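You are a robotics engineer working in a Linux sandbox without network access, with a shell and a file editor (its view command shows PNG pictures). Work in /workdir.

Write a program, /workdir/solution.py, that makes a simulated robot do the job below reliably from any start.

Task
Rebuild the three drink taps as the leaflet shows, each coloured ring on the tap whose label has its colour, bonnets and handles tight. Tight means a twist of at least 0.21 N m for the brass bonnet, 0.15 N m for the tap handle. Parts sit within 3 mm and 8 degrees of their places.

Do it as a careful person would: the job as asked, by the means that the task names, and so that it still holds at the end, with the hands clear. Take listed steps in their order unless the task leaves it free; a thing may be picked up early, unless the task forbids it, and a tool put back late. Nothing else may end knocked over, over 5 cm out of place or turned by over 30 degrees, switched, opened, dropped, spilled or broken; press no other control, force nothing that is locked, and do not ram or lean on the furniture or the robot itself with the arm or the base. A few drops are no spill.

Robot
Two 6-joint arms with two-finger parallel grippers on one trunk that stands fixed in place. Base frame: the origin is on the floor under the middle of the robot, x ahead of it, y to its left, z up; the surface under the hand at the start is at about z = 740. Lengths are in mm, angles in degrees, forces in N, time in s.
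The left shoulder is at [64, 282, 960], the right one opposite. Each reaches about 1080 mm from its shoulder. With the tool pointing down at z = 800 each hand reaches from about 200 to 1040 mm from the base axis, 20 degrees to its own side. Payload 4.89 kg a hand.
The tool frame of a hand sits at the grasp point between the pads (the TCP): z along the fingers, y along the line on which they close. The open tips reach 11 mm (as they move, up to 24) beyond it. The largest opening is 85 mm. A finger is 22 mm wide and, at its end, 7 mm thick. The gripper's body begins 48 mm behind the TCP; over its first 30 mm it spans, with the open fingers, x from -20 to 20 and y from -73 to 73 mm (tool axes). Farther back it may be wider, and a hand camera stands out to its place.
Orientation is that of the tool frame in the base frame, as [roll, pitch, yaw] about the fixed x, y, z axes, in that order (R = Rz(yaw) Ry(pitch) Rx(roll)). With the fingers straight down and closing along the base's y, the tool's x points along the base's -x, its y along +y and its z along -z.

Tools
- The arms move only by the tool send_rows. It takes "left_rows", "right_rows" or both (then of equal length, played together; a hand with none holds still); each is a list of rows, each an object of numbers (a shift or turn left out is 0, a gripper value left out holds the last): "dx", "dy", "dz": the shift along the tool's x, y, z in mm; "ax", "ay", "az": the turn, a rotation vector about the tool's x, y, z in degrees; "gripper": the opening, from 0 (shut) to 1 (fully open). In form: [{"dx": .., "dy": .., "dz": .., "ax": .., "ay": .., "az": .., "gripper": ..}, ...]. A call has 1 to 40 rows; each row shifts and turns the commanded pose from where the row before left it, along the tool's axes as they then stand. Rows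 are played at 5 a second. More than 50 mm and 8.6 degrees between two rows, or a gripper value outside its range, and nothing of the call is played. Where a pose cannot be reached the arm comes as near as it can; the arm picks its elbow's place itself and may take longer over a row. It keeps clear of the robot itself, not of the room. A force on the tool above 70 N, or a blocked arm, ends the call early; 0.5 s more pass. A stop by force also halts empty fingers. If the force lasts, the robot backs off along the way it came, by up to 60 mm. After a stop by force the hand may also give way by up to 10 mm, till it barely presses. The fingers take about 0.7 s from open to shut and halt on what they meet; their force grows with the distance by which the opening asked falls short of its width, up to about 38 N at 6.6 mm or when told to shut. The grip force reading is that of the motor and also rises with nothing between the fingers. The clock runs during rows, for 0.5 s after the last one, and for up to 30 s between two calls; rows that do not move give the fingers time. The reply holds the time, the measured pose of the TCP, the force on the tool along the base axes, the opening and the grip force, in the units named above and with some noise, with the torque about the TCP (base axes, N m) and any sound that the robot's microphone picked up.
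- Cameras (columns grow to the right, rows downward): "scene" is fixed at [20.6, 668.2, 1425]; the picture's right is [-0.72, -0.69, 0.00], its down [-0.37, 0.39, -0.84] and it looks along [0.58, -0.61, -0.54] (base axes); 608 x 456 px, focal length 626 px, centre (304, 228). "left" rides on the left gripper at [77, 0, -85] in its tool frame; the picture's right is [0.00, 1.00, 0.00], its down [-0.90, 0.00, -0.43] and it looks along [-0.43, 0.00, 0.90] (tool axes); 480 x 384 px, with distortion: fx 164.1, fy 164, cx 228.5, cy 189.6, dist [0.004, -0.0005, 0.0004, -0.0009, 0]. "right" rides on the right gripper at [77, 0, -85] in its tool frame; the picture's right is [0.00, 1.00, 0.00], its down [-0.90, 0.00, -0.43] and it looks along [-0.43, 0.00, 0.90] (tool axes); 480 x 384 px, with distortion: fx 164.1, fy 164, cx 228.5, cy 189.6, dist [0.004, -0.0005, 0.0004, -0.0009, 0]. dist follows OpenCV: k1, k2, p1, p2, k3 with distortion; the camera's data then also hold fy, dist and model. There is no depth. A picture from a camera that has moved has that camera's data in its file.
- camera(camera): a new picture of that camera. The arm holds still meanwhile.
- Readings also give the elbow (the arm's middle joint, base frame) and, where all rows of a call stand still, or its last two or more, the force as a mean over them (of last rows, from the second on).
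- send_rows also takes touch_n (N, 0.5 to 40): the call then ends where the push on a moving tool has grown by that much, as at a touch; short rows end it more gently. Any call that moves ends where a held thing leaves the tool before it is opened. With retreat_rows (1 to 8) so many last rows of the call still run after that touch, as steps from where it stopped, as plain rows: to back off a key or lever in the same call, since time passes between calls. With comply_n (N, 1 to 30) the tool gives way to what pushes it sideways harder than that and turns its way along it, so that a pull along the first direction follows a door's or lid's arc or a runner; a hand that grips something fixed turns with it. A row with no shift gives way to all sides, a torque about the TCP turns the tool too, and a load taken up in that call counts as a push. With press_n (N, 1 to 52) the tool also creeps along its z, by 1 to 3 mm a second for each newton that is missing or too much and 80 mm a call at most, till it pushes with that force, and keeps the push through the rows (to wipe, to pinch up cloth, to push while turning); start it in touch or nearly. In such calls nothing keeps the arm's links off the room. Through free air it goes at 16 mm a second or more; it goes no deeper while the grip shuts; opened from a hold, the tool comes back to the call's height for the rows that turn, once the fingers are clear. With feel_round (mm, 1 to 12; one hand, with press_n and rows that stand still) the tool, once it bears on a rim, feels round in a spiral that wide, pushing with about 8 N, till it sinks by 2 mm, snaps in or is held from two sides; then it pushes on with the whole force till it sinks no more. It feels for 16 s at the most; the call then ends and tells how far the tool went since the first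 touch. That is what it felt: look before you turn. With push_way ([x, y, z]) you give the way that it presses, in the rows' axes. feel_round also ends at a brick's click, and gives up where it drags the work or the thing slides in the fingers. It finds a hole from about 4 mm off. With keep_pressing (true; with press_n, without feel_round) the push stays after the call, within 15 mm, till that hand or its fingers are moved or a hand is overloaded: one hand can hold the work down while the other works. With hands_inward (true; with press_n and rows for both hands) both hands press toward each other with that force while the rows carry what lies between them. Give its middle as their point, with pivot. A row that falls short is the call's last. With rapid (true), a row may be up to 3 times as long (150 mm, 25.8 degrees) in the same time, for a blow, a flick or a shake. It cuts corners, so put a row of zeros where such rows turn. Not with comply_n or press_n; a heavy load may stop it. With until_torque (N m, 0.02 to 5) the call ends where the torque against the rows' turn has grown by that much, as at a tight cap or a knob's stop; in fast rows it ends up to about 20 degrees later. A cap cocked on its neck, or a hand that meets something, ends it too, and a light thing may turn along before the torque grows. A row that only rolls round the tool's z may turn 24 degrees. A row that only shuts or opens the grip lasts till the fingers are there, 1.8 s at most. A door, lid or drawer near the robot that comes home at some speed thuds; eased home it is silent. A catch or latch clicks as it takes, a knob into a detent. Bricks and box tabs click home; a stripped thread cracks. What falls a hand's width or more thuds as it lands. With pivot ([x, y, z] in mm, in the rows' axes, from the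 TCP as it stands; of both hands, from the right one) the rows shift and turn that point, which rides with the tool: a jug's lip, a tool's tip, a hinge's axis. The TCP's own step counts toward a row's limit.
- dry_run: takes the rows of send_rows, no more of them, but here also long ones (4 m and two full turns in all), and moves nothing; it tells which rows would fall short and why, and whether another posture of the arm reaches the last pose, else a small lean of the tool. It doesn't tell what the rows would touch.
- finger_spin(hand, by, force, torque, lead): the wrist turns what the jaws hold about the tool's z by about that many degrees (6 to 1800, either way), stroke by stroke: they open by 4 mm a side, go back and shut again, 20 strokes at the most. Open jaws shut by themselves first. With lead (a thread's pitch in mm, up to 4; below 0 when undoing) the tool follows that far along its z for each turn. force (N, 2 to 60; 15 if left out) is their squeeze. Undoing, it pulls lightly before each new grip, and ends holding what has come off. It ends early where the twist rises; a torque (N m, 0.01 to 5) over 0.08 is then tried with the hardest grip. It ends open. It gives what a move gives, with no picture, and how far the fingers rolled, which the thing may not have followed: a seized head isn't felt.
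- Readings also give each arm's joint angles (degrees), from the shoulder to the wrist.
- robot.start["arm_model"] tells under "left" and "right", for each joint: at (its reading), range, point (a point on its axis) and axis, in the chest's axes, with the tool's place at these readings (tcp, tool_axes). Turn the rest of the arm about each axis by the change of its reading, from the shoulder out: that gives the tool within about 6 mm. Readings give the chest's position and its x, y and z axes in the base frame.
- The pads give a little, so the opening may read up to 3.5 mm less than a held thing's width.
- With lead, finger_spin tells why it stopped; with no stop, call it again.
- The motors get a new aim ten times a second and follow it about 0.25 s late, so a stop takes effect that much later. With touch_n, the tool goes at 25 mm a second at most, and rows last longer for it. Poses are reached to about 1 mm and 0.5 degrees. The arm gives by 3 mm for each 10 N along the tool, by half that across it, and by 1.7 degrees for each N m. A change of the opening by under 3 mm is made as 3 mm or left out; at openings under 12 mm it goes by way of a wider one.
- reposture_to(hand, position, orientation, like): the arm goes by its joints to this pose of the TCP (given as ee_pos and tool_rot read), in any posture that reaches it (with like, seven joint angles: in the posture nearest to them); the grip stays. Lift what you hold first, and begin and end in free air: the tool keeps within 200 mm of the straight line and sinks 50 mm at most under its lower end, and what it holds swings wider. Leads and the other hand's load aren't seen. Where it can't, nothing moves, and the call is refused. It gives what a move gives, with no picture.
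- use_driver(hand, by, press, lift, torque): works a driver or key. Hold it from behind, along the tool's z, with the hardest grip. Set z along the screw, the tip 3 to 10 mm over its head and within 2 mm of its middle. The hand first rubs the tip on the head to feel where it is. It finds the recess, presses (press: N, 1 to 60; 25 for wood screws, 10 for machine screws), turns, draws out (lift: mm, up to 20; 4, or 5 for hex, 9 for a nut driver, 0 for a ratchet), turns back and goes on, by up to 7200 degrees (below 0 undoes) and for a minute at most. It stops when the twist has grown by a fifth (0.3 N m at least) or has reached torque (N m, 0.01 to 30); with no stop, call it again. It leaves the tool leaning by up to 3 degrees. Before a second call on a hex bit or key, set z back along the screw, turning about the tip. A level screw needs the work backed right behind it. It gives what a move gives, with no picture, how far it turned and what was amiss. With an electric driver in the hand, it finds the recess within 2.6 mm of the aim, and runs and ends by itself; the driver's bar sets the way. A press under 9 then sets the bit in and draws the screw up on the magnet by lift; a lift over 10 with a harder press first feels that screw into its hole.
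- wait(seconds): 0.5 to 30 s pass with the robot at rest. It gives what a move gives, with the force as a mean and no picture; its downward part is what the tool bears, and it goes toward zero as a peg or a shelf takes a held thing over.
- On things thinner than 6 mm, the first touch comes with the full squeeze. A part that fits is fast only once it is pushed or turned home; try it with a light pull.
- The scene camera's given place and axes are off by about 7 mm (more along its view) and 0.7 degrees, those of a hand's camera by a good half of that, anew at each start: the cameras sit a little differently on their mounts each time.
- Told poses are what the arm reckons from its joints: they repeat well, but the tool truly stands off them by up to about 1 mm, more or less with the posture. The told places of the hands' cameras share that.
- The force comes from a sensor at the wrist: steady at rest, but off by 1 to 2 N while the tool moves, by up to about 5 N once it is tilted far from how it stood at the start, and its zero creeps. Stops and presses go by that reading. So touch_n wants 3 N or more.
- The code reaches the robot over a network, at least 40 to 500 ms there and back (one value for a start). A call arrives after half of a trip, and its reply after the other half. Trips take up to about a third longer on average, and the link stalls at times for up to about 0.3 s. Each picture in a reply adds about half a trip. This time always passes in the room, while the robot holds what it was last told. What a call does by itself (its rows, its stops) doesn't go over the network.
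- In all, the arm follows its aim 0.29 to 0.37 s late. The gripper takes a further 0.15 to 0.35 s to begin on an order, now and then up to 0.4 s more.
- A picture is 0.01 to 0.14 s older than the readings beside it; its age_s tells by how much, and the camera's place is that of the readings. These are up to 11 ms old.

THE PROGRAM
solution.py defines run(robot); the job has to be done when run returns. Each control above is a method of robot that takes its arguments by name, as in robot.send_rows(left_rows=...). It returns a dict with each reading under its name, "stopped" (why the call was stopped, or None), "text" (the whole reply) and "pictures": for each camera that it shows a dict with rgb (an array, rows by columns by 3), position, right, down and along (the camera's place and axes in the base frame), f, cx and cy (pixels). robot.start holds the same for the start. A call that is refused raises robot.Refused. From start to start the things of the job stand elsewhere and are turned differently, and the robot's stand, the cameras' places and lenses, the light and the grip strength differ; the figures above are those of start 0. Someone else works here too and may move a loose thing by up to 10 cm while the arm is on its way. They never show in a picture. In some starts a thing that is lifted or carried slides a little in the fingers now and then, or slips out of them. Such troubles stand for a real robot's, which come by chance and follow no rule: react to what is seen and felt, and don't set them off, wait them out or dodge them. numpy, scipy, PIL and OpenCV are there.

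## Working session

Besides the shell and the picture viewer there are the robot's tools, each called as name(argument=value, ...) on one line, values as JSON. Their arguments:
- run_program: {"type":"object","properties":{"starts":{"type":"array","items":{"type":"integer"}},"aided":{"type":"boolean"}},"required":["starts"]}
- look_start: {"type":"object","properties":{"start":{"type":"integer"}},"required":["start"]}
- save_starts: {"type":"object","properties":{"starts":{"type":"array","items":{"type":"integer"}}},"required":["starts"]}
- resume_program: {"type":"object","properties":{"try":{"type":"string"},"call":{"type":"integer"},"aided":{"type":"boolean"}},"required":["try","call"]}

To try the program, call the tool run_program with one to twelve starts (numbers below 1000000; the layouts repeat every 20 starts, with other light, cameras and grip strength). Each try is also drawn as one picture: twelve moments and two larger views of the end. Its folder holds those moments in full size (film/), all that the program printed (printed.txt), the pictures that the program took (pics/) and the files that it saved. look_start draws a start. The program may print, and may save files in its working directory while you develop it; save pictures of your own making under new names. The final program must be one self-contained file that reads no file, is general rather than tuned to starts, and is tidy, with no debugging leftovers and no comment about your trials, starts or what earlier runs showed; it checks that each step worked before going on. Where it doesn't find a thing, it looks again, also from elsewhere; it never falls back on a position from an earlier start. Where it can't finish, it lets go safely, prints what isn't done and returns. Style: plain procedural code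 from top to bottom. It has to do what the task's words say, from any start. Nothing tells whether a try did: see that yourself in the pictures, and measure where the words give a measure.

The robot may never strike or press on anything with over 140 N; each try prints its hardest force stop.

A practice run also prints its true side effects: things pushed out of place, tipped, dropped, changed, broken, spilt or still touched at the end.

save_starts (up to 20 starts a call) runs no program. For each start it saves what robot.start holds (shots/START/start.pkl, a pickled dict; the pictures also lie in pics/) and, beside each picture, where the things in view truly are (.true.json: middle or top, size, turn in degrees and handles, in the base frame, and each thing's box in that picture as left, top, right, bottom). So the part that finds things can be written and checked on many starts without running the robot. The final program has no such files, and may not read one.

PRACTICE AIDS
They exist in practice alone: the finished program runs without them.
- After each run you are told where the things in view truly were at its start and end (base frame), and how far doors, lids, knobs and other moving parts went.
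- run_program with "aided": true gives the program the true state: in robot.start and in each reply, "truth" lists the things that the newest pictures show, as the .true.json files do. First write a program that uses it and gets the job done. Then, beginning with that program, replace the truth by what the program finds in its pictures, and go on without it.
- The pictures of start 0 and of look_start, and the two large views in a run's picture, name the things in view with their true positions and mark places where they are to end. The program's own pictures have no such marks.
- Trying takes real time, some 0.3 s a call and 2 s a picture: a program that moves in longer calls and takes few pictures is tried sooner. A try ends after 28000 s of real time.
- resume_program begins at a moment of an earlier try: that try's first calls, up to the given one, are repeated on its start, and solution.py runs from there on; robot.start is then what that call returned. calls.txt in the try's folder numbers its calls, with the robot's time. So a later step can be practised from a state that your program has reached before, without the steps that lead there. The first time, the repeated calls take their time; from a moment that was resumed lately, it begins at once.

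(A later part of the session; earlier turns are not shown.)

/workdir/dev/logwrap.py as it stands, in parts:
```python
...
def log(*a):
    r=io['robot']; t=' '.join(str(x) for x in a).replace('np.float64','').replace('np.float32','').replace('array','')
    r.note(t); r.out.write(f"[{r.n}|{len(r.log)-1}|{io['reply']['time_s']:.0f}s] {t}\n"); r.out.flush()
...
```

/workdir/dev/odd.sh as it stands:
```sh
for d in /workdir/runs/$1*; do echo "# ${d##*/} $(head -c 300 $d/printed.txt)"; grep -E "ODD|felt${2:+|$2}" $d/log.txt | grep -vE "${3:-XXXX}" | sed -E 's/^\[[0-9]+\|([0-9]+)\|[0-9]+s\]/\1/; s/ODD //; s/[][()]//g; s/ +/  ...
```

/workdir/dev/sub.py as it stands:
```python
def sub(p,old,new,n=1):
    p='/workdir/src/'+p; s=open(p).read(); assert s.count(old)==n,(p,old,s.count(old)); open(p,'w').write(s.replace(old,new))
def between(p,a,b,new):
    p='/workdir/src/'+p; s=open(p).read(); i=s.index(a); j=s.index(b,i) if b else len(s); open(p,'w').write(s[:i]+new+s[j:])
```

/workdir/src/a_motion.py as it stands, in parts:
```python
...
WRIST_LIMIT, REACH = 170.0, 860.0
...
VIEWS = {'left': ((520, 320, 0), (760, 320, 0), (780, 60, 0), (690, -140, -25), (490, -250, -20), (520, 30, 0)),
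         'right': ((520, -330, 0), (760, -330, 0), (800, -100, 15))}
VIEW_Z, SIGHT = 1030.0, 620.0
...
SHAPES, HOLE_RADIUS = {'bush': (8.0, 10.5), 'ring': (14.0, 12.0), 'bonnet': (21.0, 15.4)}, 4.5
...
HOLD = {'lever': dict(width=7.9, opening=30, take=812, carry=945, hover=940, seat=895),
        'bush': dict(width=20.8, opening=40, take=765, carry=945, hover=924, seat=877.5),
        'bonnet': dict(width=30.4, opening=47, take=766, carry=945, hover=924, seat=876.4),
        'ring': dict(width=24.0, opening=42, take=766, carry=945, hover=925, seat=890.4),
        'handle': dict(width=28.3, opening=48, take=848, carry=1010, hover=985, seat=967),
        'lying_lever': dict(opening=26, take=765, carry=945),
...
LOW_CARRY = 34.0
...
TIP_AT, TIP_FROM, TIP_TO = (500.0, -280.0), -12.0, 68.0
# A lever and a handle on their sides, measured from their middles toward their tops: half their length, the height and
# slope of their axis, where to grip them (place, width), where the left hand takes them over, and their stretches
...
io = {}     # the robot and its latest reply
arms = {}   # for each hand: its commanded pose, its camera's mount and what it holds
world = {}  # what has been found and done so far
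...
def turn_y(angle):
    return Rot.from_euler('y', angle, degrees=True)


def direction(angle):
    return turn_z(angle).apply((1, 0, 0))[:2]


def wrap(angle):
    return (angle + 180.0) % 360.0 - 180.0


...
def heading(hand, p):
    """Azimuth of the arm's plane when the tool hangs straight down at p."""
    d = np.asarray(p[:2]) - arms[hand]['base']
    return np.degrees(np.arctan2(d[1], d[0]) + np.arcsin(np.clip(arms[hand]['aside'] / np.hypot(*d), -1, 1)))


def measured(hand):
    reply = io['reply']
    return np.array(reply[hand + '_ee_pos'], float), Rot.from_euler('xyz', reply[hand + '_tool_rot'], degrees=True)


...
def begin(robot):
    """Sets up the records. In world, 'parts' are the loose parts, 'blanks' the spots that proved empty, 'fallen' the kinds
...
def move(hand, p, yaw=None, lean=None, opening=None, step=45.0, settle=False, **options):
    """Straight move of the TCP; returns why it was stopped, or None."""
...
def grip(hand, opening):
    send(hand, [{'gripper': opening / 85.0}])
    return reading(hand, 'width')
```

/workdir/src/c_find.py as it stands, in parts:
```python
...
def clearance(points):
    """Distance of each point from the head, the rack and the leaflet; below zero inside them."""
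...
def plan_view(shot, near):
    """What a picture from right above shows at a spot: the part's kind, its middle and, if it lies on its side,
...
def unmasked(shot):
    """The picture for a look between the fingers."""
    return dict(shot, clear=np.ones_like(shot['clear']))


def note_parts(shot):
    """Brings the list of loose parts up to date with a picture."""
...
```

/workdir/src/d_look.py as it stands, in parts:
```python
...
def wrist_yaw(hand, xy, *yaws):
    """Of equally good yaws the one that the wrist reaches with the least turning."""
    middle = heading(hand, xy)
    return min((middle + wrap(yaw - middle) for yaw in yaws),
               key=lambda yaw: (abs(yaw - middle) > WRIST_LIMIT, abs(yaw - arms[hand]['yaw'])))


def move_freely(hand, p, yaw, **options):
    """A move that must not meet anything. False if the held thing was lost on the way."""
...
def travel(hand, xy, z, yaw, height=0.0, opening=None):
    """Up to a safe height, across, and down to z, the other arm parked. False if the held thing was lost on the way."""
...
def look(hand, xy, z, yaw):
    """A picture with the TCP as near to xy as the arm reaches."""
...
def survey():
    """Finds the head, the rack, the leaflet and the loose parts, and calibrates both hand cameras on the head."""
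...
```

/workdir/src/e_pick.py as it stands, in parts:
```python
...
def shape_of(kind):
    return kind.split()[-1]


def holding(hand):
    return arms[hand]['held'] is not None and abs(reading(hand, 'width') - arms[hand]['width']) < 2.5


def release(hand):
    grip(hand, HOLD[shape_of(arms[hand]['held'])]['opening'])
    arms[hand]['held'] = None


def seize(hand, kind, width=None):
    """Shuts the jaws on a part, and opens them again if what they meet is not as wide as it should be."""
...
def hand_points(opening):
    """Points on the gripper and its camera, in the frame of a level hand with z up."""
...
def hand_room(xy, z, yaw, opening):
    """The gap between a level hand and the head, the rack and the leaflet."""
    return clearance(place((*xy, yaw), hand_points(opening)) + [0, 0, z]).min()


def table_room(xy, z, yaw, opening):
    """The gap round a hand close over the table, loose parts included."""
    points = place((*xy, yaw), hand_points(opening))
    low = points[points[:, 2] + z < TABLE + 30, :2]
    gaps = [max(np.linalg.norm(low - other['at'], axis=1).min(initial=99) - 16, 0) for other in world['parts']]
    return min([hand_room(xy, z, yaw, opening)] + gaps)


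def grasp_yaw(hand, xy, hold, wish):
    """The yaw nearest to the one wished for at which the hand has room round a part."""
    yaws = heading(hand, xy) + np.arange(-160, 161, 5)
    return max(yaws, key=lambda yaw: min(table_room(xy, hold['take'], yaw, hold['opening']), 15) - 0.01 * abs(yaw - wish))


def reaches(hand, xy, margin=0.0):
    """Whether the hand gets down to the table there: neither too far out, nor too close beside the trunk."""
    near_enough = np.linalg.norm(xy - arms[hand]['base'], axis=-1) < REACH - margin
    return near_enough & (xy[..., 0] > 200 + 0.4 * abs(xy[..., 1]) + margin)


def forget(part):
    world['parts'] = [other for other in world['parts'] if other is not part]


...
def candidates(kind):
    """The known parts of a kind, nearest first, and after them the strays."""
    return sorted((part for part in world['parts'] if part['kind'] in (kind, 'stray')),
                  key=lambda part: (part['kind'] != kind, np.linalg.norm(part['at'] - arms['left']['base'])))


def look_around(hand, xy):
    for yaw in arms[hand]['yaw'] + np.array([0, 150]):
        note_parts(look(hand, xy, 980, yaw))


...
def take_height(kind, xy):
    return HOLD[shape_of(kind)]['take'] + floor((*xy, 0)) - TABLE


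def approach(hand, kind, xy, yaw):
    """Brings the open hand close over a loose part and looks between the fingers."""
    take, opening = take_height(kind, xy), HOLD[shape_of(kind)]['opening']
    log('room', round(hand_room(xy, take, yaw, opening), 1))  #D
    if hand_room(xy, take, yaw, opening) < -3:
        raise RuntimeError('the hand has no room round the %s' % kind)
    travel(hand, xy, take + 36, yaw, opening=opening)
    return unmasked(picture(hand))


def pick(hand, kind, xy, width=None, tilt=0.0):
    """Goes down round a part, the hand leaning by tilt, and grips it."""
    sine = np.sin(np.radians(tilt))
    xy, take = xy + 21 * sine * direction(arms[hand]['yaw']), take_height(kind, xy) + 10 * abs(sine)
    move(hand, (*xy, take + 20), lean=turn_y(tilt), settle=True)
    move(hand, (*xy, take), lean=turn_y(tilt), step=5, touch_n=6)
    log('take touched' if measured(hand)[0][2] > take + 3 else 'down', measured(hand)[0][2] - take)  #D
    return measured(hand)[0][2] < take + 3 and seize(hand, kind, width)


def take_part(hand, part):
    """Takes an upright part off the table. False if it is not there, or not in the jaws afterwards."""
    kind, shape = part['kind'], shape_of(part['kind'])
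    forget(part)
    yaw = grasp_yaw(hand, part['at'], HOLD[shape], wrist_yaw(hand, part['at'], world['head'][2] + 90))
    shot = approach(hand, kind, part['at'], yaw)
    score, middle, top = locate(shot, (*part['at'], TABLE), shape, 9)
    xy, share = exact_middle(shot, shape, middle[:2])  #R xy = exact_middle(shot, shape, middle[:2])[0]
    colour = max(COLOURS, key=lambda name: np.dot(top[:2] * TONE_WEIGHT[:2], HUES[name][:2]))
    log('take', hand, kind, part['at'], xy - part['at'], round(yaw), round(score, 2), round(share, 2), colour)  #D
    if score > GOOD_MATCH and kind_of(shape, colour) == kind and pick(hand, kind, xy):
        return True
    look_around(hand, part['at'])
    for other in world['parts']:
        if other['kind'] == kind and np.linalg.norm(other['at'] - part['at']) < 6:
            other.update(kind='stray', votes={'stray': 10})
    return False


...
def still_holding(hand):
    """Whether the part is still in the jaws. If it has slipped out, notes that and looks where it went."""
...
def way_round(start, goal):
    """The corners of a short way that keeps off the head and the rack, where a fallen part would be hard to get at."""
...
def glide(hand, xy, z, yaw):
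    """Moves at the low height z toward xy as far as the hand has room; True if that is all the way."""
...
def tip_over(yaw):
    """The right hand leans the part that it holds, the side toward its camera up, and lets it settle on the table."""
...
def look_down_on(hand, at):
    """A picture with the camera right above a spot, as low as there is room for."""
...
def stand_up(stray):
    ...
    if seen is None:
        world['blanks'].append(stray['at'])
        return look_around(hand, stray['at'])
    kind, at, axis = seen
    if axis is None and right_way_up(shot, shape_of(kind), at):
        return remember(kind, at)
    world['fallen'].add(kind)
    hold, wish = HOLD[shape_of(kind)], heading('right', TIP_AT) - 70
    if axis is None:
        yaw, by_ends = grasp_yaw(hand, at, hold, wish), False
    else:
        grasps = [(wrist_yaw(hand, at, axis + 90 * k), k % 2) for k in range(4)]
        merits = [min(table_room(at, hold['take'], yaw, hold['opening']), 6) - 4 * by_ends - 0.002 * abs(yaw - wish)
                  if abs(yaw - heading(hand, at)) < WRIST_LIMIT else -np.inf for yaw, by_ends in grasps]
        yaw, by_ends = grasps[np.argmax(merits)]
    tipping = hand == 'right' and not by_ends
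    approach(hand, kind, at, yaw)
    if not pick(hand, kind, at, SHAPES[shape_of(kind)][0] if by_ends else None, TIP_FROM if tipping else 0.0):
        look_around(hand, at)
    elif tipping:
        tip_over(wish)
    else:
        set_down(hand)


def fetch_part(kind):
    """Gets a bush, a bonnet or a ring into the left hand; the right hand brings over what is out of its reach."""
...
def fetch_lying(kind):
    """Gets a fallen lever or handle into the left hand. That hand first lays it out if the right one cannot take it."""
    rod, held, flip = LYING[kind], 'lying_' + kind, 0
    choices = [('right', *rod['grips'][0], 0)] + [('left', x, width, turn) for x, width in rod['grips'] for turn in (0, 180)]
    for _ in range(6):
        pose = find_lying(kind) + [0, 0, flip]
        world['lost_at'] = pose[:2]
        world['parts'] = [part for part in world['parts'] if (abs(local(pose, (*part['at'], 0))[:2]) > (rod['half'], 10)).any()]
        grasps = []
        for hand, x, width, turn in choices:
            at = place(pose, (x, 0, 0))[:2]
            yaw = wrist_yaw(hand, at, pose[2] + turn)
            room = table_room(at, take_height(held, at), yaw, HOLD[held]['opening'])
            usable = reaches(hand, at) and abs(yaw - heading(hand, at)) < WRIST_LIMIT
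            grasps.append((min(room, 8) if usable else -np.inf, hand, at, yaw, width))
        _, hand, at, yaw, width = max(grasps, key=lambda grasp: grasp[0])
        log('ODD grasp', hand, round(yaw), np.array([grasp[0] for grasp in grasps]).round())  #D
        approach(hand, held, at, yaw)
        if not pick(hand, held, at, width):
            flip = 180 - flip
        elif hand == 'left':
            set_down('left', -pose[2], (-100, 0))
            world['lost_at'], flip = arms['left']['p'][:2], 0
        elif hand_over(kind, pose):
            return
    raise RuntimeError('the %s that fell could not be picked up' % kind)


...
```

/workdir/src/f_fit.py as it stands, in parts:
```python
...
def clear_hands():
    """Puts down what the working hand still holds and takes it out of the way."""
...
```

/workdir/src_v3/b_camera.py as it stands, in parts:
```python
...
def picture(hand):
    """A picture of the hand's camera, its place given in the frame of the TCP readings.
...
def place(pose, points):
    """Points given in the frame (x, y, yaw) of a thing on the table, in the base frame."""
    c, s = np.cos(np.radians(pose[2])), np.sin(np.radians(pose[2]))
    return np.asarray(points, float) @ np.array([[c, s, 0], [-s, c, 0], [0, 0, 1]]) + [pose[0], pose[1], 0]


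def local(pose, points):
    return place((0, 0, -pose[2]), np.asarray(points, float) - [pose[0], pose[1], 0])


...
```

```bash
cd /workdir/dev && python - <<'E'
from sub import *
between('e_pick.py','def glide','def set_down','''def glide(hand, xy, z, yaw, margin):
    """Moves at the low height z toward xy as far as the hand keeps its margin of room; True if that is all the way."""
    arm = arms[hand]
    poses = np.linspace((*arm['p'][:2], arm['yaw']), (*xy, yaw), 60)
    room = np.array([hand_room(pose[:2], z, pose[2], arm['width']) for pose in poses])
    count = np.logical_and.accumulate(room >= min(margin, room[0] - 1)).sum()
    log('glide', count, round(np.hypot(*(poses[count - 1][:2] - xy))))  #D
    for pose in poses[[0, count - 1]]:
        if holding(hand) and np.linalg.norm((*pose[:2], z) - arm['p']) > 10:
            move_freely(hand, (*pose[:2], z), pose[2], step=25)
    return count == len(poses)


def carry(hand, xy, z, yaw):
    """Brings the held part to xy and z; False if it is lost on the way.

    A small part stays close over the table as far as the hand has room, so that it cannot fall far."""
    arm = arms[hand]
    shape = shape_of(arm['held'])
    low, high = HOLD[shape]['take'] + LOW_CARRY, max(HOLD[shape]['carry'], world['safe'])
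    corners = way_round(arm['p'][:2], xy)
    gone = np.cumsum(np.linalg.norm(np.diff(corners, axis=0), axis=1) + 1)
    log('way', local(world['head'], np.c_[corners, corners[:, 0]])[:, :2].round().tolist())  #D
    for corner, share, leg_yaw in zip(corners[1:], gone / gone[-1], arm['yaw'] + (yaw - arm['yaw']) * gone / gone[-1]):
        rising = share == 1 and z > low
        glided = shape in SHAPES and arm['p'][2] < low + 5 and glide(hand, corner, low, leg_yaw, 50 if rising else 10)
        if holding(hand) and (rising or not glided):
            travel(hand, corner, z if share == 1 else high, leg_yaw, high)
        if not holding(hand):
            break
    return still_holding(hand)


''')
E
sed -i "s/^    src=re.sub(r'room >= min.*/    src=src.replace('50 if rising',f'{margin} if rising')/; s/^for a in \[.*/for a in [(70,50,0,(230,-140,185)),(70,50,6,(230,-140,185)),(70,40,6,(230,-140,185)),(70,60,6,(230,-140,185)),(90,50,6,(230,-140,185)),(50,50,6,(230,-140,185)),(70,50,6,(220,-130,175)),(70,50,10,(220,-130,175)),(70,50,3,(220,-130,175))]:/" q5.py; python q5.py
```

```text
(70, 50, 0, (230, -140, 185)) total low highopen highover [483. 158. 179. 145.] risk 142.0
(70, 50, 6, (230, -140, 185)) total low highopen highover [549. 259. 171. 119.] risk 125.3
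(70, 40, 6, (230, -140, 185)) total low highopen highover [549. 268. 161. 120.] risk 124.2
(70, 60, 6, (230, -140, 185)) total low highopen highover [549. 252. 177. 120.] risk 127.0
(90, 50, 6, (230, -140, 185)) total low highopen highover [520. 228. 165. 127.] risk 128.7
(50, 50, 6, (230, -140, 185)) total low highopen highover [545. 255. 172. 119.] risk 125.4
(70, 50, 6, (220, -130, 175)) total low highopen highover [542. 253. 170. 119.] risk 124.9
(70, 50, 10, (220, -130, 175)) total low highopen highover [548. 262. 168. 118.] risk 124.1
(70, 50, 3, (220, -130, 175)) total low highopen highover [508. 212. 167. 129.] risk 130.1
```

```bash
cd /workdir/dev && python - <<'E'
from sub import *
sub('e_pick.py',"50 if rising","40 if rising")
between('e_pick.py','def approach','def pick(','''def has_room(kind, xy, yaw):
    return hand_room(xy, take_height(kind, xy), yaw, HOLD[shape_of(kind)]['opening']) > -1


def approach(hand, kind, xy, yaw):
    """Brings the open hand close over a loose part and looks between the fingers."""
    travel(hand, xy, take_height(kind, xy) + 36, yaw, opening=HOLD[shape_of(kind)]['opening'])
    return unmasked(picture(hand))


''')
sub('e_pick.py',"""def grasp_yaw(hand, xy, hold, wish):
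    \"\"\"The yaw nearest to the one wished for at which the hand has room round a part.\"\"\"
    yaws = heading(hand, xy) + np.arange(-160, 161, 5)
    return max(yaws, key=lambda yaw: min(table_room(xy, hold['take'], yaw, hold['opening']), 15) - 0.01 * abs(yaw - wish))
""","""def wrist_range(hand, xy):
    return heading(hand, xy) + np.arange(-160, 161, 5)


def grasp_yaw(hand, xy, hold, wish):
    \"\"\"The yaw nearest to the one wished for at which the hand has room round a part.\"\"\"
    return max(wrist_range(hand, xy),
               key=lambda yaw: min(table_room(xy, hold['take'], yaw, hold['opening']), 15) - 0.01 * abs(yaw - wish))
""")
sub('e_pick.py',"""def take_part(hand, part):""",'''def draw_clear(hand, kind, at, grasps):
    """Takes a part that lies against something by its near side, the hand leaning back, and stands it on a free spot.

    Each of the grasps is a yaw and the part's width that way."""
    lean, take = turn_y(LEAN_BACK), take_height(kind, at) + 3
    rooms = [clearance(place((*at, yaw), lean.apply(hand_points(width + 12)) + [-SET_BACK, 0, take])).min()
             for yaw, width in grasps]
    yaw, width = grasps[np.argmax(rooms)]
    log('ODD draw', kind, local(world['head'], (*at, 0))[:2].round(), round(yaw - world['head'][2]), width, round(max(rooms), 1))  #D
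    if max(rooms) < -3:
        raise RuntimeError('the hand has no room round the %s' % kind)
    world['fallen'].add(kind)
    xy = at - SET_BACK * direction(yaw)
    travel(hand, xy, world['safe'], yaw, opening=width + 12)
    for z in (world['safe'], take + 20):
        move_freely(hand, (*xy, z), yaw, lean=lean, settle=True)
    move(hand, (*xy, take), yaw, lean, step=5, touch_n=6)
    log('ODD down', measured(hand)[0][2] - take)  #D
    seize(hand, kind, width)
    move_freely(hand, (*xy, take + LOW_CARRY), yaw, lean=lean)
    move_freely(hand, (*(xy - 40 * direction(yaw)), take + LOW_CARRY), yaw, lean=lean)
    if still_holding(hand):
        set_down(hand)
    else:
        look_around(hand, at)


def take_part(hand, part):''')
sub('e_pick.py',"""    shot = approach(hand, kind, part['at'], yaw)
""","""    if not has_room(kind, part['at'], yaw):
        draw_clear(hand, kind, part['at'], [(yaw, HOLD[shape]['width']) for yaw in wrist_range(hand, part['at'])])
        return False
    shot = approach(hand, kind, part['at'], yaw)
""")
between('e_pick.py',"""    if axis is None:
        yaw, by_ends""","        look_around(hand, at)\n    elif tipping","""    yaws = wrist_range(hand, at) if axis is None else [wrist_yaw(hand, at, axis + 90 * k) for k in range(4)]
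    widths = (hold['width'], hold['width'] if axis is None else SHAPES[shape_of(kind)][0])
    grasps = [(yaw, widths[k % 2]) for k, yaw in enumerate(yaws) if abs(yaw - heading(hand, at)) < WRIST_LIMIT]
    yaw, width = max(grasps, key=lambda grasp: min(table_room(at, hold['take'], grasp[0], hold['opening']), 6)
                     - 4 * (grasp[1] != hold['width']) - 0.002 * abs(grasp[0] - wish))
    if not has_room(kind, at, yaw):
        return draw_clear(hand, kind, at, grasps)
    tipping = hand == 'right' and width == hold['width']
    approach(hand, kind, at, yaw)
    if not pick(hand, kind, at, width, TIP_FROM if tipping else 0.0):
""")
sub('e_pick.py',"""        _, hand, at, yaw, width = max(grasps, key=lambda grasp: grasp[0])
""","""        room, hand, at, yaw, width = max(grasps, key=lambda grasp: grasp[0])
""")
sub('e_pick.py',"""        approach(hand, held, at, yaw)
""","""        if room < -3:
            raise RuntimeError('the hand has no room round the %s that fell' % kind)
        approach(hand, held, at, yaw)
""")
sub('a_motion.py',"# A lever and a handle on their sides","# How far the hand leans and stands back from a part that lies against something.\nLEAN_BACK, SET_BACK = -20.0, 12.0\n# A lever and a handle on their sides")
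E
cat > x11.py <<'E'
# parts put against the head on purpose, upright or on their sides
real_set=set_down
job={}
def truth_near(kind,at):
    name={'bush':'nylon bush','bonnet':'brass bonnet'}.get(kind,kind)
    return min((t for t in io['robot'].truth if t['name']==name),key=lambda t:np.hypot(*(np.array(t['centre'][:2])-at)))
def set_down(hand,*a):
    if not job.get('to'): return real_set(hand,*a)
    (x,y,turn),job['to']=job['to'],None
    head=world['head']; at=place(head,(x,y,0))[:2]; yaw=wrist_yaw(hand,at,head[2]+turn); lean=turn_y(LEAN_BACK); kind=arms[hand]['held']
    xy=at-SET_BACK*direction(yaw); take=HOLD[shape_of(kind)]['take']+3
    move(hand,(*arms[hand]['p'][:2],950),lean=lean); move(hand,(*xy,950),yaw,lean); move(hand,(*xy,take+20),yaw,lean,settle=True); move(hand,(*xy,take-2),yaw,lean,step=4,touch_n=4)
    grip(hand,arms[hand]['width']+12); arms[hand]['held']=None; move(hand,(*xy,950),yaw,lean); move(hand,(*xy,950),yaw)
    look_around(hand,at); t=truth_near(kind,at); log('ODD placed',kind,local(head,t['centre']).round(),t['tilt'])
    job['at']=np.array(t['centre'][:2])
def main(robot):
    begin(robot); survey(); rng=np.random.default_rng(int(abs(world['head'][0]*1000)))
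    for x,y,yaw in VIEWS['right']: note_parts(look('right',(x,y),VIEW_Z,yaw))
    for kind in rng.permutation(['bush','bonnet','red ring','yellow ring'])[:3]:
        kind=str(kind); shape=shape_of(kind); h,r=SHAPES[shape]; lying=rng.random()<0.65; ends=lying and rng.random()<0.6
        log('ODD ==',kind,'lying' if lying else 'upright','ends' if ends else '')
        try:
            part=[p for p in candidates(kind) if p['kind']==kind and reaches('right',p['at'],30)][-1]; at=part['at']; forget(part)
            gap=(h/2 if lying and not ends else r)+2.5
            spots=[(rng.uniform(-130,130),-62-gap,90),(rng.uniform(-130,130),101+gap,-90),(146+gap,rng.uniform(-30,90),180),(-146-gap,rng.uniform(-30,90),0)]
            def ok(s):
                p=place(world['head'],(s[0],s[1],0))[:2]; q=p-90*direction(world['head'][2]+s[2])
                return reaches('right',p,20) and clearance((*q,770))>70 and abs(wrap(world['head'][2]+s[2]-heading('right',p)))<160 and all(np.hypot(*(o['at']-p))>45 for o in world['parts'])
            spots=[s for s in spots if ok(s)]; to=spots[rng.integers(len(spots))]
            grasps=[(heading('right',at)-60,HOLD[shape]['width'])]
            if lying:
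                approach('right',kind,at,grasp_yaw('right',at,HOLD[shape],0)); pick('right',kind,at,None,TIP_FROM); wish=heading('right',TIP_AT)-70; tip_over(wish)
                at=np.array(truth_near(kind,arms['right']['p'][:2])['centre'][:2]); k,at,axis=plan_view(look_down_on('right',at),at)
                grasps=[(wrist_yaw('right',at,axis+90*ends,axis+90*ends+180),h if ends else HOLD[shape]['width'])]
                world['parts']=[p for p in world['parts'] if np.hypot(*(p['at']-at))>25]
            job['to']=to; draw_clear('right',kind,at,grasps)
            others=[p for p in world['parts'] if np.hypot(*(p['at']-job['at']))>25 and p['kind']==kind]
            for p in others: forget(p); world['blanks'].append(p['at'])
            real_note=note_parts
            def only(shot):
                real_note(shot); world['parts']=[p for p in world['parts'] if all(np.hypot(*(p['at']-o['at']))>25 for o in others)]
            globals()['note_parts']=only
            try: fetch_part(kind)
            finally: globals()['note_parts']=real_note
            picture('left'); t=truth_near(kind,measured('left')[0][:2]); log('ODD OK',t['tilt']); set_down('left')
        except Exception as e:
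            log('ODD FAIL',repr(e)); job['to']=None
            for hand in arms:
                if holding(hand): release(hand)
    clear_hands()
E
cd .. && sh build.sh dev dev/x11.py
```

```text
1480 solution.py
```

run_program(starts=[441,445,448,454], aided=true)

```text
start 441: the program ran to its end; ended at 585 s after 345 calls; force stops 0; side effects: none; picture: runs/043_start441/film.png
truly, at the start (base frame, mm): tap head middle [584.0, 62.0, 796.0], turned -13.0 degrees; tap lever middle [675.0, 244.0, 777.0], turned -74.0 degrees; nylon bush middle [823.0, 7.0, 744.0], turned 172.0 degrees; blue ring middle [594.0, -376.0, 747.0], turned -20.0 degrees; tap lever middle [732.0, 261.0, 777.0], turned -74.0 degrees; nylon bush middle [771.0, -279.0, 744.0], turned 47.0 degrees; red ring middle [557.0, -227.0, 747.0], turned -128.0 degrees; tap lever middle [790.0, 278.0, 777.0], turned -74.0 degrees; nylon bush middle [717.0, -239.0, 744.0], turned 24.0 degrees; yellow ring middle [584.0, -110.0, 747.0], turned 57.0 degrees; brass bonnet middle [501.0, -303.0, 750.0], turned -174.0 degrees; tap handle middle [658.0, 302.0, 810.0], turned 106.0 degrees; brass bonnet middle [721.0, -102.0, 750.0], turned 36.0 degrees; tap handle middle [716.0, 319.0, 810.0], turned 106.0 degrees; brass bonnet middle [805.0, -87.0, 750.0], turned 65.0 degrees; tap handle middle [773.0, 335.0, 810.0], turned 106.0 degrees
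truly, at the end (base frame, mm): tap head middle [584.0, 62.0, 796.0], turned -13.0 degrees; tap lever middle [675.0, 244.0, 777.0], turned -74.0 degrees; nylon bush middle [823.0, 7.0, 744.0], turned 172.0 degrees; blue ring middle [594.0, -376.0, 747.0], turned -20.0 degrees; tap lever middle [732.0, 261.0, 777.0], turned -74.0 degrees; nylon bush middle [550.0, -27.0, 750.0], turned 77.0 degrees; red ring middle [360.0, 85.0, 747.0], turned -83.0 degrees; tap lever middle [790.0, 278.0, 777.0], turned -74.0 degrees; nylon bush middle [717.0, -239.0, 744.0], turned 24.0 degrees; yellow ring middle [584.0, -110.0, 747.0], turned 57.0 degrees; brass bonnet middle [507.0, -304.0, 750.0], turned -178.0 degrees; tap handle middle [658.0, 302.0, 810.0], turned 106.0 degrees; brass bonnet middle [721.0, -102.0, 750.0], turned 36.0 degrees; tap handle middle [716.0, 319.0, 810.0], turned 106.0 degrees; brass bonnet middle [475.0, -255.0, 750.0], turned -156.0 degrees; tap handle middle [773.0, 335.0, 810.0], turned 106.0 degrees

start 445: the program ran to its end; ended at 804 s after 491 calls; force stops 0; side effects: none; picture: runs/043_start445/film.png
truly, at the start (base frame, mm): tap head middle [594.0, 61.0, 796.0], turned -92.0 degrees; tap lever middle [600.0, 312.0, 777.0], turned -88.0 degrees; nylon bush middle [374.0, 6.0, 744.0], turned -81.0 degrees; blue ring middle [394.0, -68.0, 747.0], turned 84.0 degrees; tap lever middle [660.0, 314.0, 777.0], turned -88.0 degrees; nylon bush middle [530.0, -136.0, 744.0], turned 149.0 degrees; red ring middle [620.0, -192.0, 747.0], turned 149.0 degrees; tap lever middle [720.0, 315.0, 777.0], turned -88.0 degrees; nylon bush middle [742.0, -15.0, 744.0], turned 49.0 degrees; yellow ring middle [727.0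, -386.0, 747.0], turned 100.0 degrees; brass bonnet middle [384.0, -301.0, 750.0], turned 53.0 degrees; tap handle middle [598.0, 372.0, 810.0], turned 92.0 degrees; brass bonnet middle [441.0, 17.0, 750.0], turned -97.0 degrees; tap handle middle [658.0, 374.0, 810.0], turned 92.0 degrees; brass bonnet middle [722.0, -283.0, 750.0], turned -159.0 degrees; tap handle middle [718.0, 375.0, 810.0], turned 92.0 degrees
truly, at the end (base frame, mm): tap head middle [594.0, 61.0, 796.0], turned -92.0 degrees; tap lever middle [600.0, 312.0, 777.0], turned -88.0 degrees; nylon bush middle [374.0, 6.0, 744.0], turned -81.0 degrees; blue ring middle [394.0, -68.0, 747.0], turned 84.0 degrees; tap lever middle [660.0, 314.0, 777.0], turned -88.0 degrees; nylon bush middle [530.0, -136.0, 744.0], turned 149.0 degrees; red ring middle [539.0, -211.0, 747.0], turned 92.0 degrees; tap lever middle [720.0, 315.0, 777.0], turned -88.0 degrees; nylon bush middle [499.0, 60.0, 750.0], turned -1.0 degrees; yellow ring middle [727.0, -386.0, 747.0], turned 100.0 degrees; brass bonnet middle [381.0, -301.0, 750.0], turned 53.0 degrees; tap handle middle [598.0, 372.0, 810.0], turned 92.0 degrees; brass bonnet middle [441.0, 17.0, 750.0], turned -97.0 degrees; tap handle middle [658.0, 374.0, 810.0], turned 92.0 degrees; brass bonnet middle [490.0, -256.0, 750.0], turned -145.0 degrees; tap handle middle [718.0, 375.0, 810.0], turned 92.0 degrees

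start 448: the program ran to its end; ended at 650 s after 399 calls; force stops 0; side effects: none; picture: runs/043_start448/film.png
truly, at the start (base frame, mm): tap head middle [531.0, 35.0, 796.0], turned 12.0 degrees; tap lever middle [530.0, 274.0, 777.0], turned -115.0 degrees; nylon bush middle [715.0, -246.0, 744.0], turned -43.0 degrees; blue ring middle [533.0, -114.0, 747.0], turned 23.0 degrees; tap lever middle [585.0, 248.0, 777.0], turned -115.0 degrees; nylon bush middle [634.0, -253.0, 744.0], turned -90.0 degrees; red ring middle [641.0, -116.0, 747.0], turned -79.0 degrees; tap lever middle [639.0, 223.0, 777.0], turned -115.0 degrees; nylon bush middle [581.0, -153.0, 744.0], turned 118.0 degrees; yellow ring middle [613.0, -207.0, 747.0], turned -42.0 degrees; brass bonnet middle [488.0, -309.0, 750.0], turned -121.0 degrees; tap handle middle [556.0, 328.0, 810.0], turned 65.0 degrees; brass bonnet middle [650.0, -423.0, 750.0], turned 155.0 degrees; tap handle middle [610.0, 303.0, 810.0], turned 65.0 degrees; brass bonnet middle [434.0, -192.0, 750.0], turned 27.0 degrees; tap handle middle [664.0, 277.0, 810.0], turned 65.0 degrees
truly, at the end (base frame, mm): tap head middle [531.0, 35.0, 796.0], turned 12.0 degrees; tap lever middle [530.0, 274.0, 777.0], turned -115.0 degrees; nylon bush middle [717.0, -249.0, 744.0], turned -43.0 degrees; blue ring middle [533.0, -114.0, 747.0], turned 23.0 degrees; tap lever middle [585.0, 248.0, 777.0], turned -115.0 degrees; nylon bush middle [634.0, -253.0, 744.0], turned -90.0 degrees; red ring middle [430.0, -275.0, 747.0], turned -118.0 degrees; tap lever middle [639.0, 223.0, 777.0], turned -115.0 degrees; nylon bush middle [581.0, -153.0, 744.0], turned 118.0 degrees; yellow ring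 middle [613.0, -207.0, 747.0], turned -42.0 degrees; brass bonnet middle [505.0, -312.0, 750.0], turned -134.0 degrees; tap handle middle [556.0, 328.0, 810.0], turned 65.0 degrees; brass bonnet middle [495.0, -255.0, 750.0], turned 176.0 degrees; tap handle middle [610.0, 303.0, 810.0], turned 65.0 degrees; brass bonnet middle [434.0, -192.0, 750.0], turned 27.0 degrees; tap handle middle [664.0, 277.0, 810.0], turned 65.0 degrees

start 454: the program ran to its end; ended at 268 s after 168 calls; force stops 0; side effects: none; picture: runs/043_start454/film.png
truly, at the start (base frame, mm): tap head middle [578.0, 32.0, 796.0], turned -4.0 degrees; tap lever middle [537.0, 236.0, 777.0], turned -70.0 degrees; nylon bush middle [407.0, -164.0, 744.0], turned -129.0 degrees; blue ring middle [467.0, -244.0, 747.0], turned -113.0 degrees; tap lever middle [593.0, 256.0, 777.0], turned -70.0 degrees; nylon bush middle [701.0, -304.0, 744.0], turned -87.0 degrees; red ring middle [660.0, -297.0, 747.0], turned -121.0 degrees; tap lever middle [649.0, 277.0, 777.0], turned -70.0 degrees; nylon bush middle [559.0, -231.0, 744.0], turned 127.0 degrees; yellow ring middle [470.0, -308.0, 747.0], turned 90.0 degrees; brass bonnet middle [632.0, -108.0, 750.0], turned 52.0 degrees; tap handle middle [516.0, 292.0, 810.0], turned 110.0 degrees; brass bonnet middle [553.0, -178.0, 750.0], turned -49.0 degrees; tap handle middle [572.0, 313.0, 810.0], turned 110.0 degrees; brass bonnet middle [682.0, -170.0, 750.0], turned 113.0 degrees; tap handle middle [629.0, 333.0, 810.0], turned 110.0 degrees
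truly, at the end (base frame, mm): tap head middle [578.0, 32.0, 796.0], turned -4.0 degrees; nylon bush middle [407.0, -164.0, 744.0], turned -129.0 degrees; nylon bush middle [701.0, -304.0, 744.0], turned -87.0 degrees; red ring middle [499.0, -120.0, 747.0], turned 23.0 degrees; yellow ring middle [470.0, -308.0, 747.0], turned 90.0 degrees; brass bonnet middle [632.0, -108.0, 750.0], turned 52.0 degrees; brass bonnet middle [553.0, -178.0, 750.0], turned -49.0 degrees
```

```bash
cd /workdir && W=90 sh dev/odd.sh 043 "LOST|tipped" | sed 's/; \([0-9]*\) ==/\n\1 ==/g' | cut -c1-800
```

```text
# 043_start441 
95 == bush lying ends; 109 tipped 435. -285. 434.9 -284.5 761.3 20.8; 122 draw bush -81. -337. -324 8.0 247.7; 128 down -0.39; 144 placed bush -13. -75. 750. 90; 206 FAIL RuntimeError'no bush was found'
207 == red ring upright ; 208 draw red ring 38. -269. -400 24.0 101.3; 213 down -1.0; 229 placed red ring -160. -3. 747. 0; 234 stray red ring 423.25 76. 776 'red ring', 423.93, 75.66, None; 236 draw red ring -159. -3. -360 24.0 7.3; 243 down -0.29; 259 stray red ring 360. 85. 776 'red ring', 363.3 , 84.37, None; 272 OK 0
279 == bonnet lying ; 295 tipped 440. -285. 439.2 -284.6 764.4 30.8; 308 draw bonnet -67. -337. -237 30.4 253.6; 314 down -0.39; 330 placed bonnet -100. 114. 756. 90; 335 stray stray 510. 175. 794 'bonnet', 508.24, 176.73, -101.71; 336 draw bonnet -100. 115. -449 30.4 7.1; 342 down -0.39; 357 stray bonnet 520. 240. 776 'bonnet', 531.39, 235.16, -98.88; 377 tipped 480. -265. 480.2 -265. 764.1 30.8; 390 stray bonnet 476.25 -256.25 775 'bonnet', 476.56, -256.4 , None; 403 OK 0; 
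# 043_start445 
95 == bonnet lying ; 109 tipped 490. -265. 490.3 -265.4 763.4 30.8; 122 draw bonnet 317. -81. -156 30.4 153.4; 128 down -0.29; 144 placed bonnet 158. 56. 756. 90; 149 stray stray 630. -97.5 795 'bonnet', 627.26, -98.34, -87.51; 150 draw bonnet 159. 58. -176 30.4 5.6; 156 down -0.10; 171 stray bonnet 555. -205. 776 'bonnet', 558.36, -201.78, -81.83; 186 tipped 490. -265. 490.2 -264.7 759.8 30.4; 199 stray bonnet 488.5 -260.75 776 'bonnet', 488.06, -258.6 , None; 215 tipped 490. -265. 489.9 -264.9 764.4 30.8; 228 stray stray 497.5 -257.5 776 'bonnet', 492.39, -249.52, -70.92; 241 LOST bonnet 490.4 -244.6 800.3 0.0; 251 stray stray 517.5 -255. 776 'bonnet', 513.27, -245.57, -69.98; 266 tipped 490. -265. 489.7 -264.8 760.7 30.0; 279 stray bonnet 485.5 -254.5 776 'bonnet', 485.32, -254.51, None
299 == red ring lying ends; 315 tipped 430. -290. 430.5 -290.3 761.4 23.2; 328 draw red ring 341. -144. -247 14.0 193.0; 334 down 0.20; 350 placed red ring -114. -77. 751. 90; 355 stray stray 502.5 180. 776 'red ring', 499.49, 178.52, -93.31; 376 stray red ring 440. 185. 775 'red ring', 439.56, 184.54, -94.87; 393 tipped 545. -225. 545.3 -225. 759.2 24.0; 406 stray red ring 539.5 -210. 776 'red ring', 538.67, -210.97, None; 422 tipped 545. -225. 545.1 -225.3 760.4 24.0; 435 stray stray 540. -212.5 776 'red ring', 539.43, -211.08, -69.78; 450 tipped 545. -225. 544.8 -225.6 759.2 24.0; 463 stray red ring 539.25 -211.5 776 'red ring', 538.95, -212.54, None; 476 OK 0
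483 == bush lying ends; 501 tipped 420. -240. 420. -240.6 762.6 20.4; 514 draw bush 285. -145. -251 8.0 145.9; 520 down 0.0; 536 placed bush 5. -75. 750. 90; 598 FAIL RuntimeError'no bush was found'; 
# 043_start448 
103 == bush upright ; 104 draw bush 119. -294. -69 20.8 39.7; 109 down 0.10; 111 width bush 0.0; 120 FAIL KeyError'at'
121 == red ring lying ends; 135 tipped 425. -290. 425. -290.3 762.8 23.8; 148 draw red ring -180. -259. 11 14.0 168.5; 154 down 0.20; 170 placed red ring -65. -76. 751. 90; 176 stray stray 572.5 400. 776 None; 188 stray stray 487.5 -70. 777 'red ring', 489.05, -72.35, -168.78; 209 stray red ring 500. -175. 776 'red ring', 500.6 , -174.91, -171.72; 224 tipped 430. -295. 430.5 -295.1 763.1 24.2; 237 stray red ring 425.5 -282.25 776 'red ring', 425.39, -282.22, None; 253 tipped 430. -290. 430.4 -290.1 761.5 24.2; 266 stray stray 425. -275. 776 'red ring', 423.9 , -273.36, -67.04; 281 tipped 435. -290. 434.9 -289.4 761.5 24.2; 294 stray red ring 427.5 -274.5 775 'red ring', 427.39, -274.71, None; 307 OK 0
314 == bonnet lying ends; 330 tipped 540. -225. 540. -224.4 765.5 30.8; 343 draw bonnet -74. -225. 12 21.0 118.0; 349 down 0.5; 365 placed bonnet -166. 83. 756. 90; 370 stray stray 350. 57.5 795 'bonnet', 356.94, 60.77, -77.36; 371 draw bonnet -165. 82. 0 21.0 13.4; 377 down 0.39; 392 stray bonnet 340. 155. 776 'bonnet', 345.64, 154.54, -87.26; 411 tipped 500. -260. 499.6 -259.7 763.5 30.4; 424 stray bonnet 497.25 -253.25 781 'bonnet', 496.5 , -250.58, None; 440 tipped 500. -260. 500.1 -260. 764. 30.4; 453 stray stray 505. -255. 781 'bonnet', 501.25, -245.68, -71.50; 468 tipped 500. -260. 500.4 -260.6 763.4 30.8; 481 stray bonnet 496.75 -252.75 781 'bonnet', 495.78, -252.93, None; 494 OK 0; 
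# 043_start454 
95 == bonnet lying ends; 109 tipped 405. -290. 404.9 -289.6 763.3 30.4; 122 draw bonnet -155. -298. -337 21.0 202.0; 128 down 34.0; 130 width bonnet 0.0; 139 FAIL KeyError'at'
140 == bush lying ends; 148 FAIL RuntimeError'there is no free spot on the table'
150 == red ring upright ; 151 draw red ring 104. -302. -417 24.0 83.1; 157 down -0.20; 173 placed red ring -62. -77. 747. 0; 178 stray red ring 509.25 -60.25 776 'red ring', 508.65, -59.87, None; 191 OK 0; 
```

```bash
cd /workdir && ls && cat build.sh && wc -l src/* && ls dev v | head -100
```

```text
__pycache__
build.sh
dev
pics
runs
shots
solution.py
src
src_v1
src_v2
src_v3
start0
v
# build.sh dev [extra.py] | final
cd /workdir
if [ "$1" = final ]; then cat src/[a-z]_*.py | grep -v '#D$' | sed -E 's/^( *).*#R (.*)$/\1\2/' > solution.py
else cat src/[a-z]_*.py dev/logwrap.py $2 > solution.py; fi
python -m py_compile solution.py && wc -l solution.py
  195 src/a_motion.py
  100 src/b_camera.py
  291 src/c_find.py
  159 src/d_look.py
  427 src/e_pick.py
  226 src/f_fit.py
 1398 total
dev:
ba1.py
ba2.py
base.py
cal.npy
chk.py
cs.py
d1.py
data.py
e1.py
e10.py
e11.py
e12.py
e13.py
e14.py
e15.py
e16.py
e2.py
e3.py
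e4.py
e5.py
e6.py
e7.py
e8.py
e9.py
ev.sh
geo.py
lint.py
logwrap.py
model.py
mont.py
odd.sh
off.py
pic.py
pp.py
q1.py
q2.py
q2b.py
q3.py
q4.py
q5.py
rough.pkl
s1.py
s2.py
s3.py
s4.py
show.sh
sub.py
sum.sh
t1.py
t10.py
t11.py
t12.py
t13.py
t14.py
t15.py
t16.py
t17.py
t18.py
t19.py
t2.py
t20.py
t21.py
t22.py
t23.py
t24.py
t25.py
t26.py
t27.py
t28.py
t29.py
t3.py
t30.py
t31.py
t4.py
t5.py
t6.py
t7.py
t8.py
t9.py
tilts.py
top.py
tr.py
tr2.py
x0.npy
x1.py
x10.py
x11.py
x2.py
x3.py
x4.py
x5.py
x6.py
x7.py
x8.py
x9.py

v:
207.png
208.png
```

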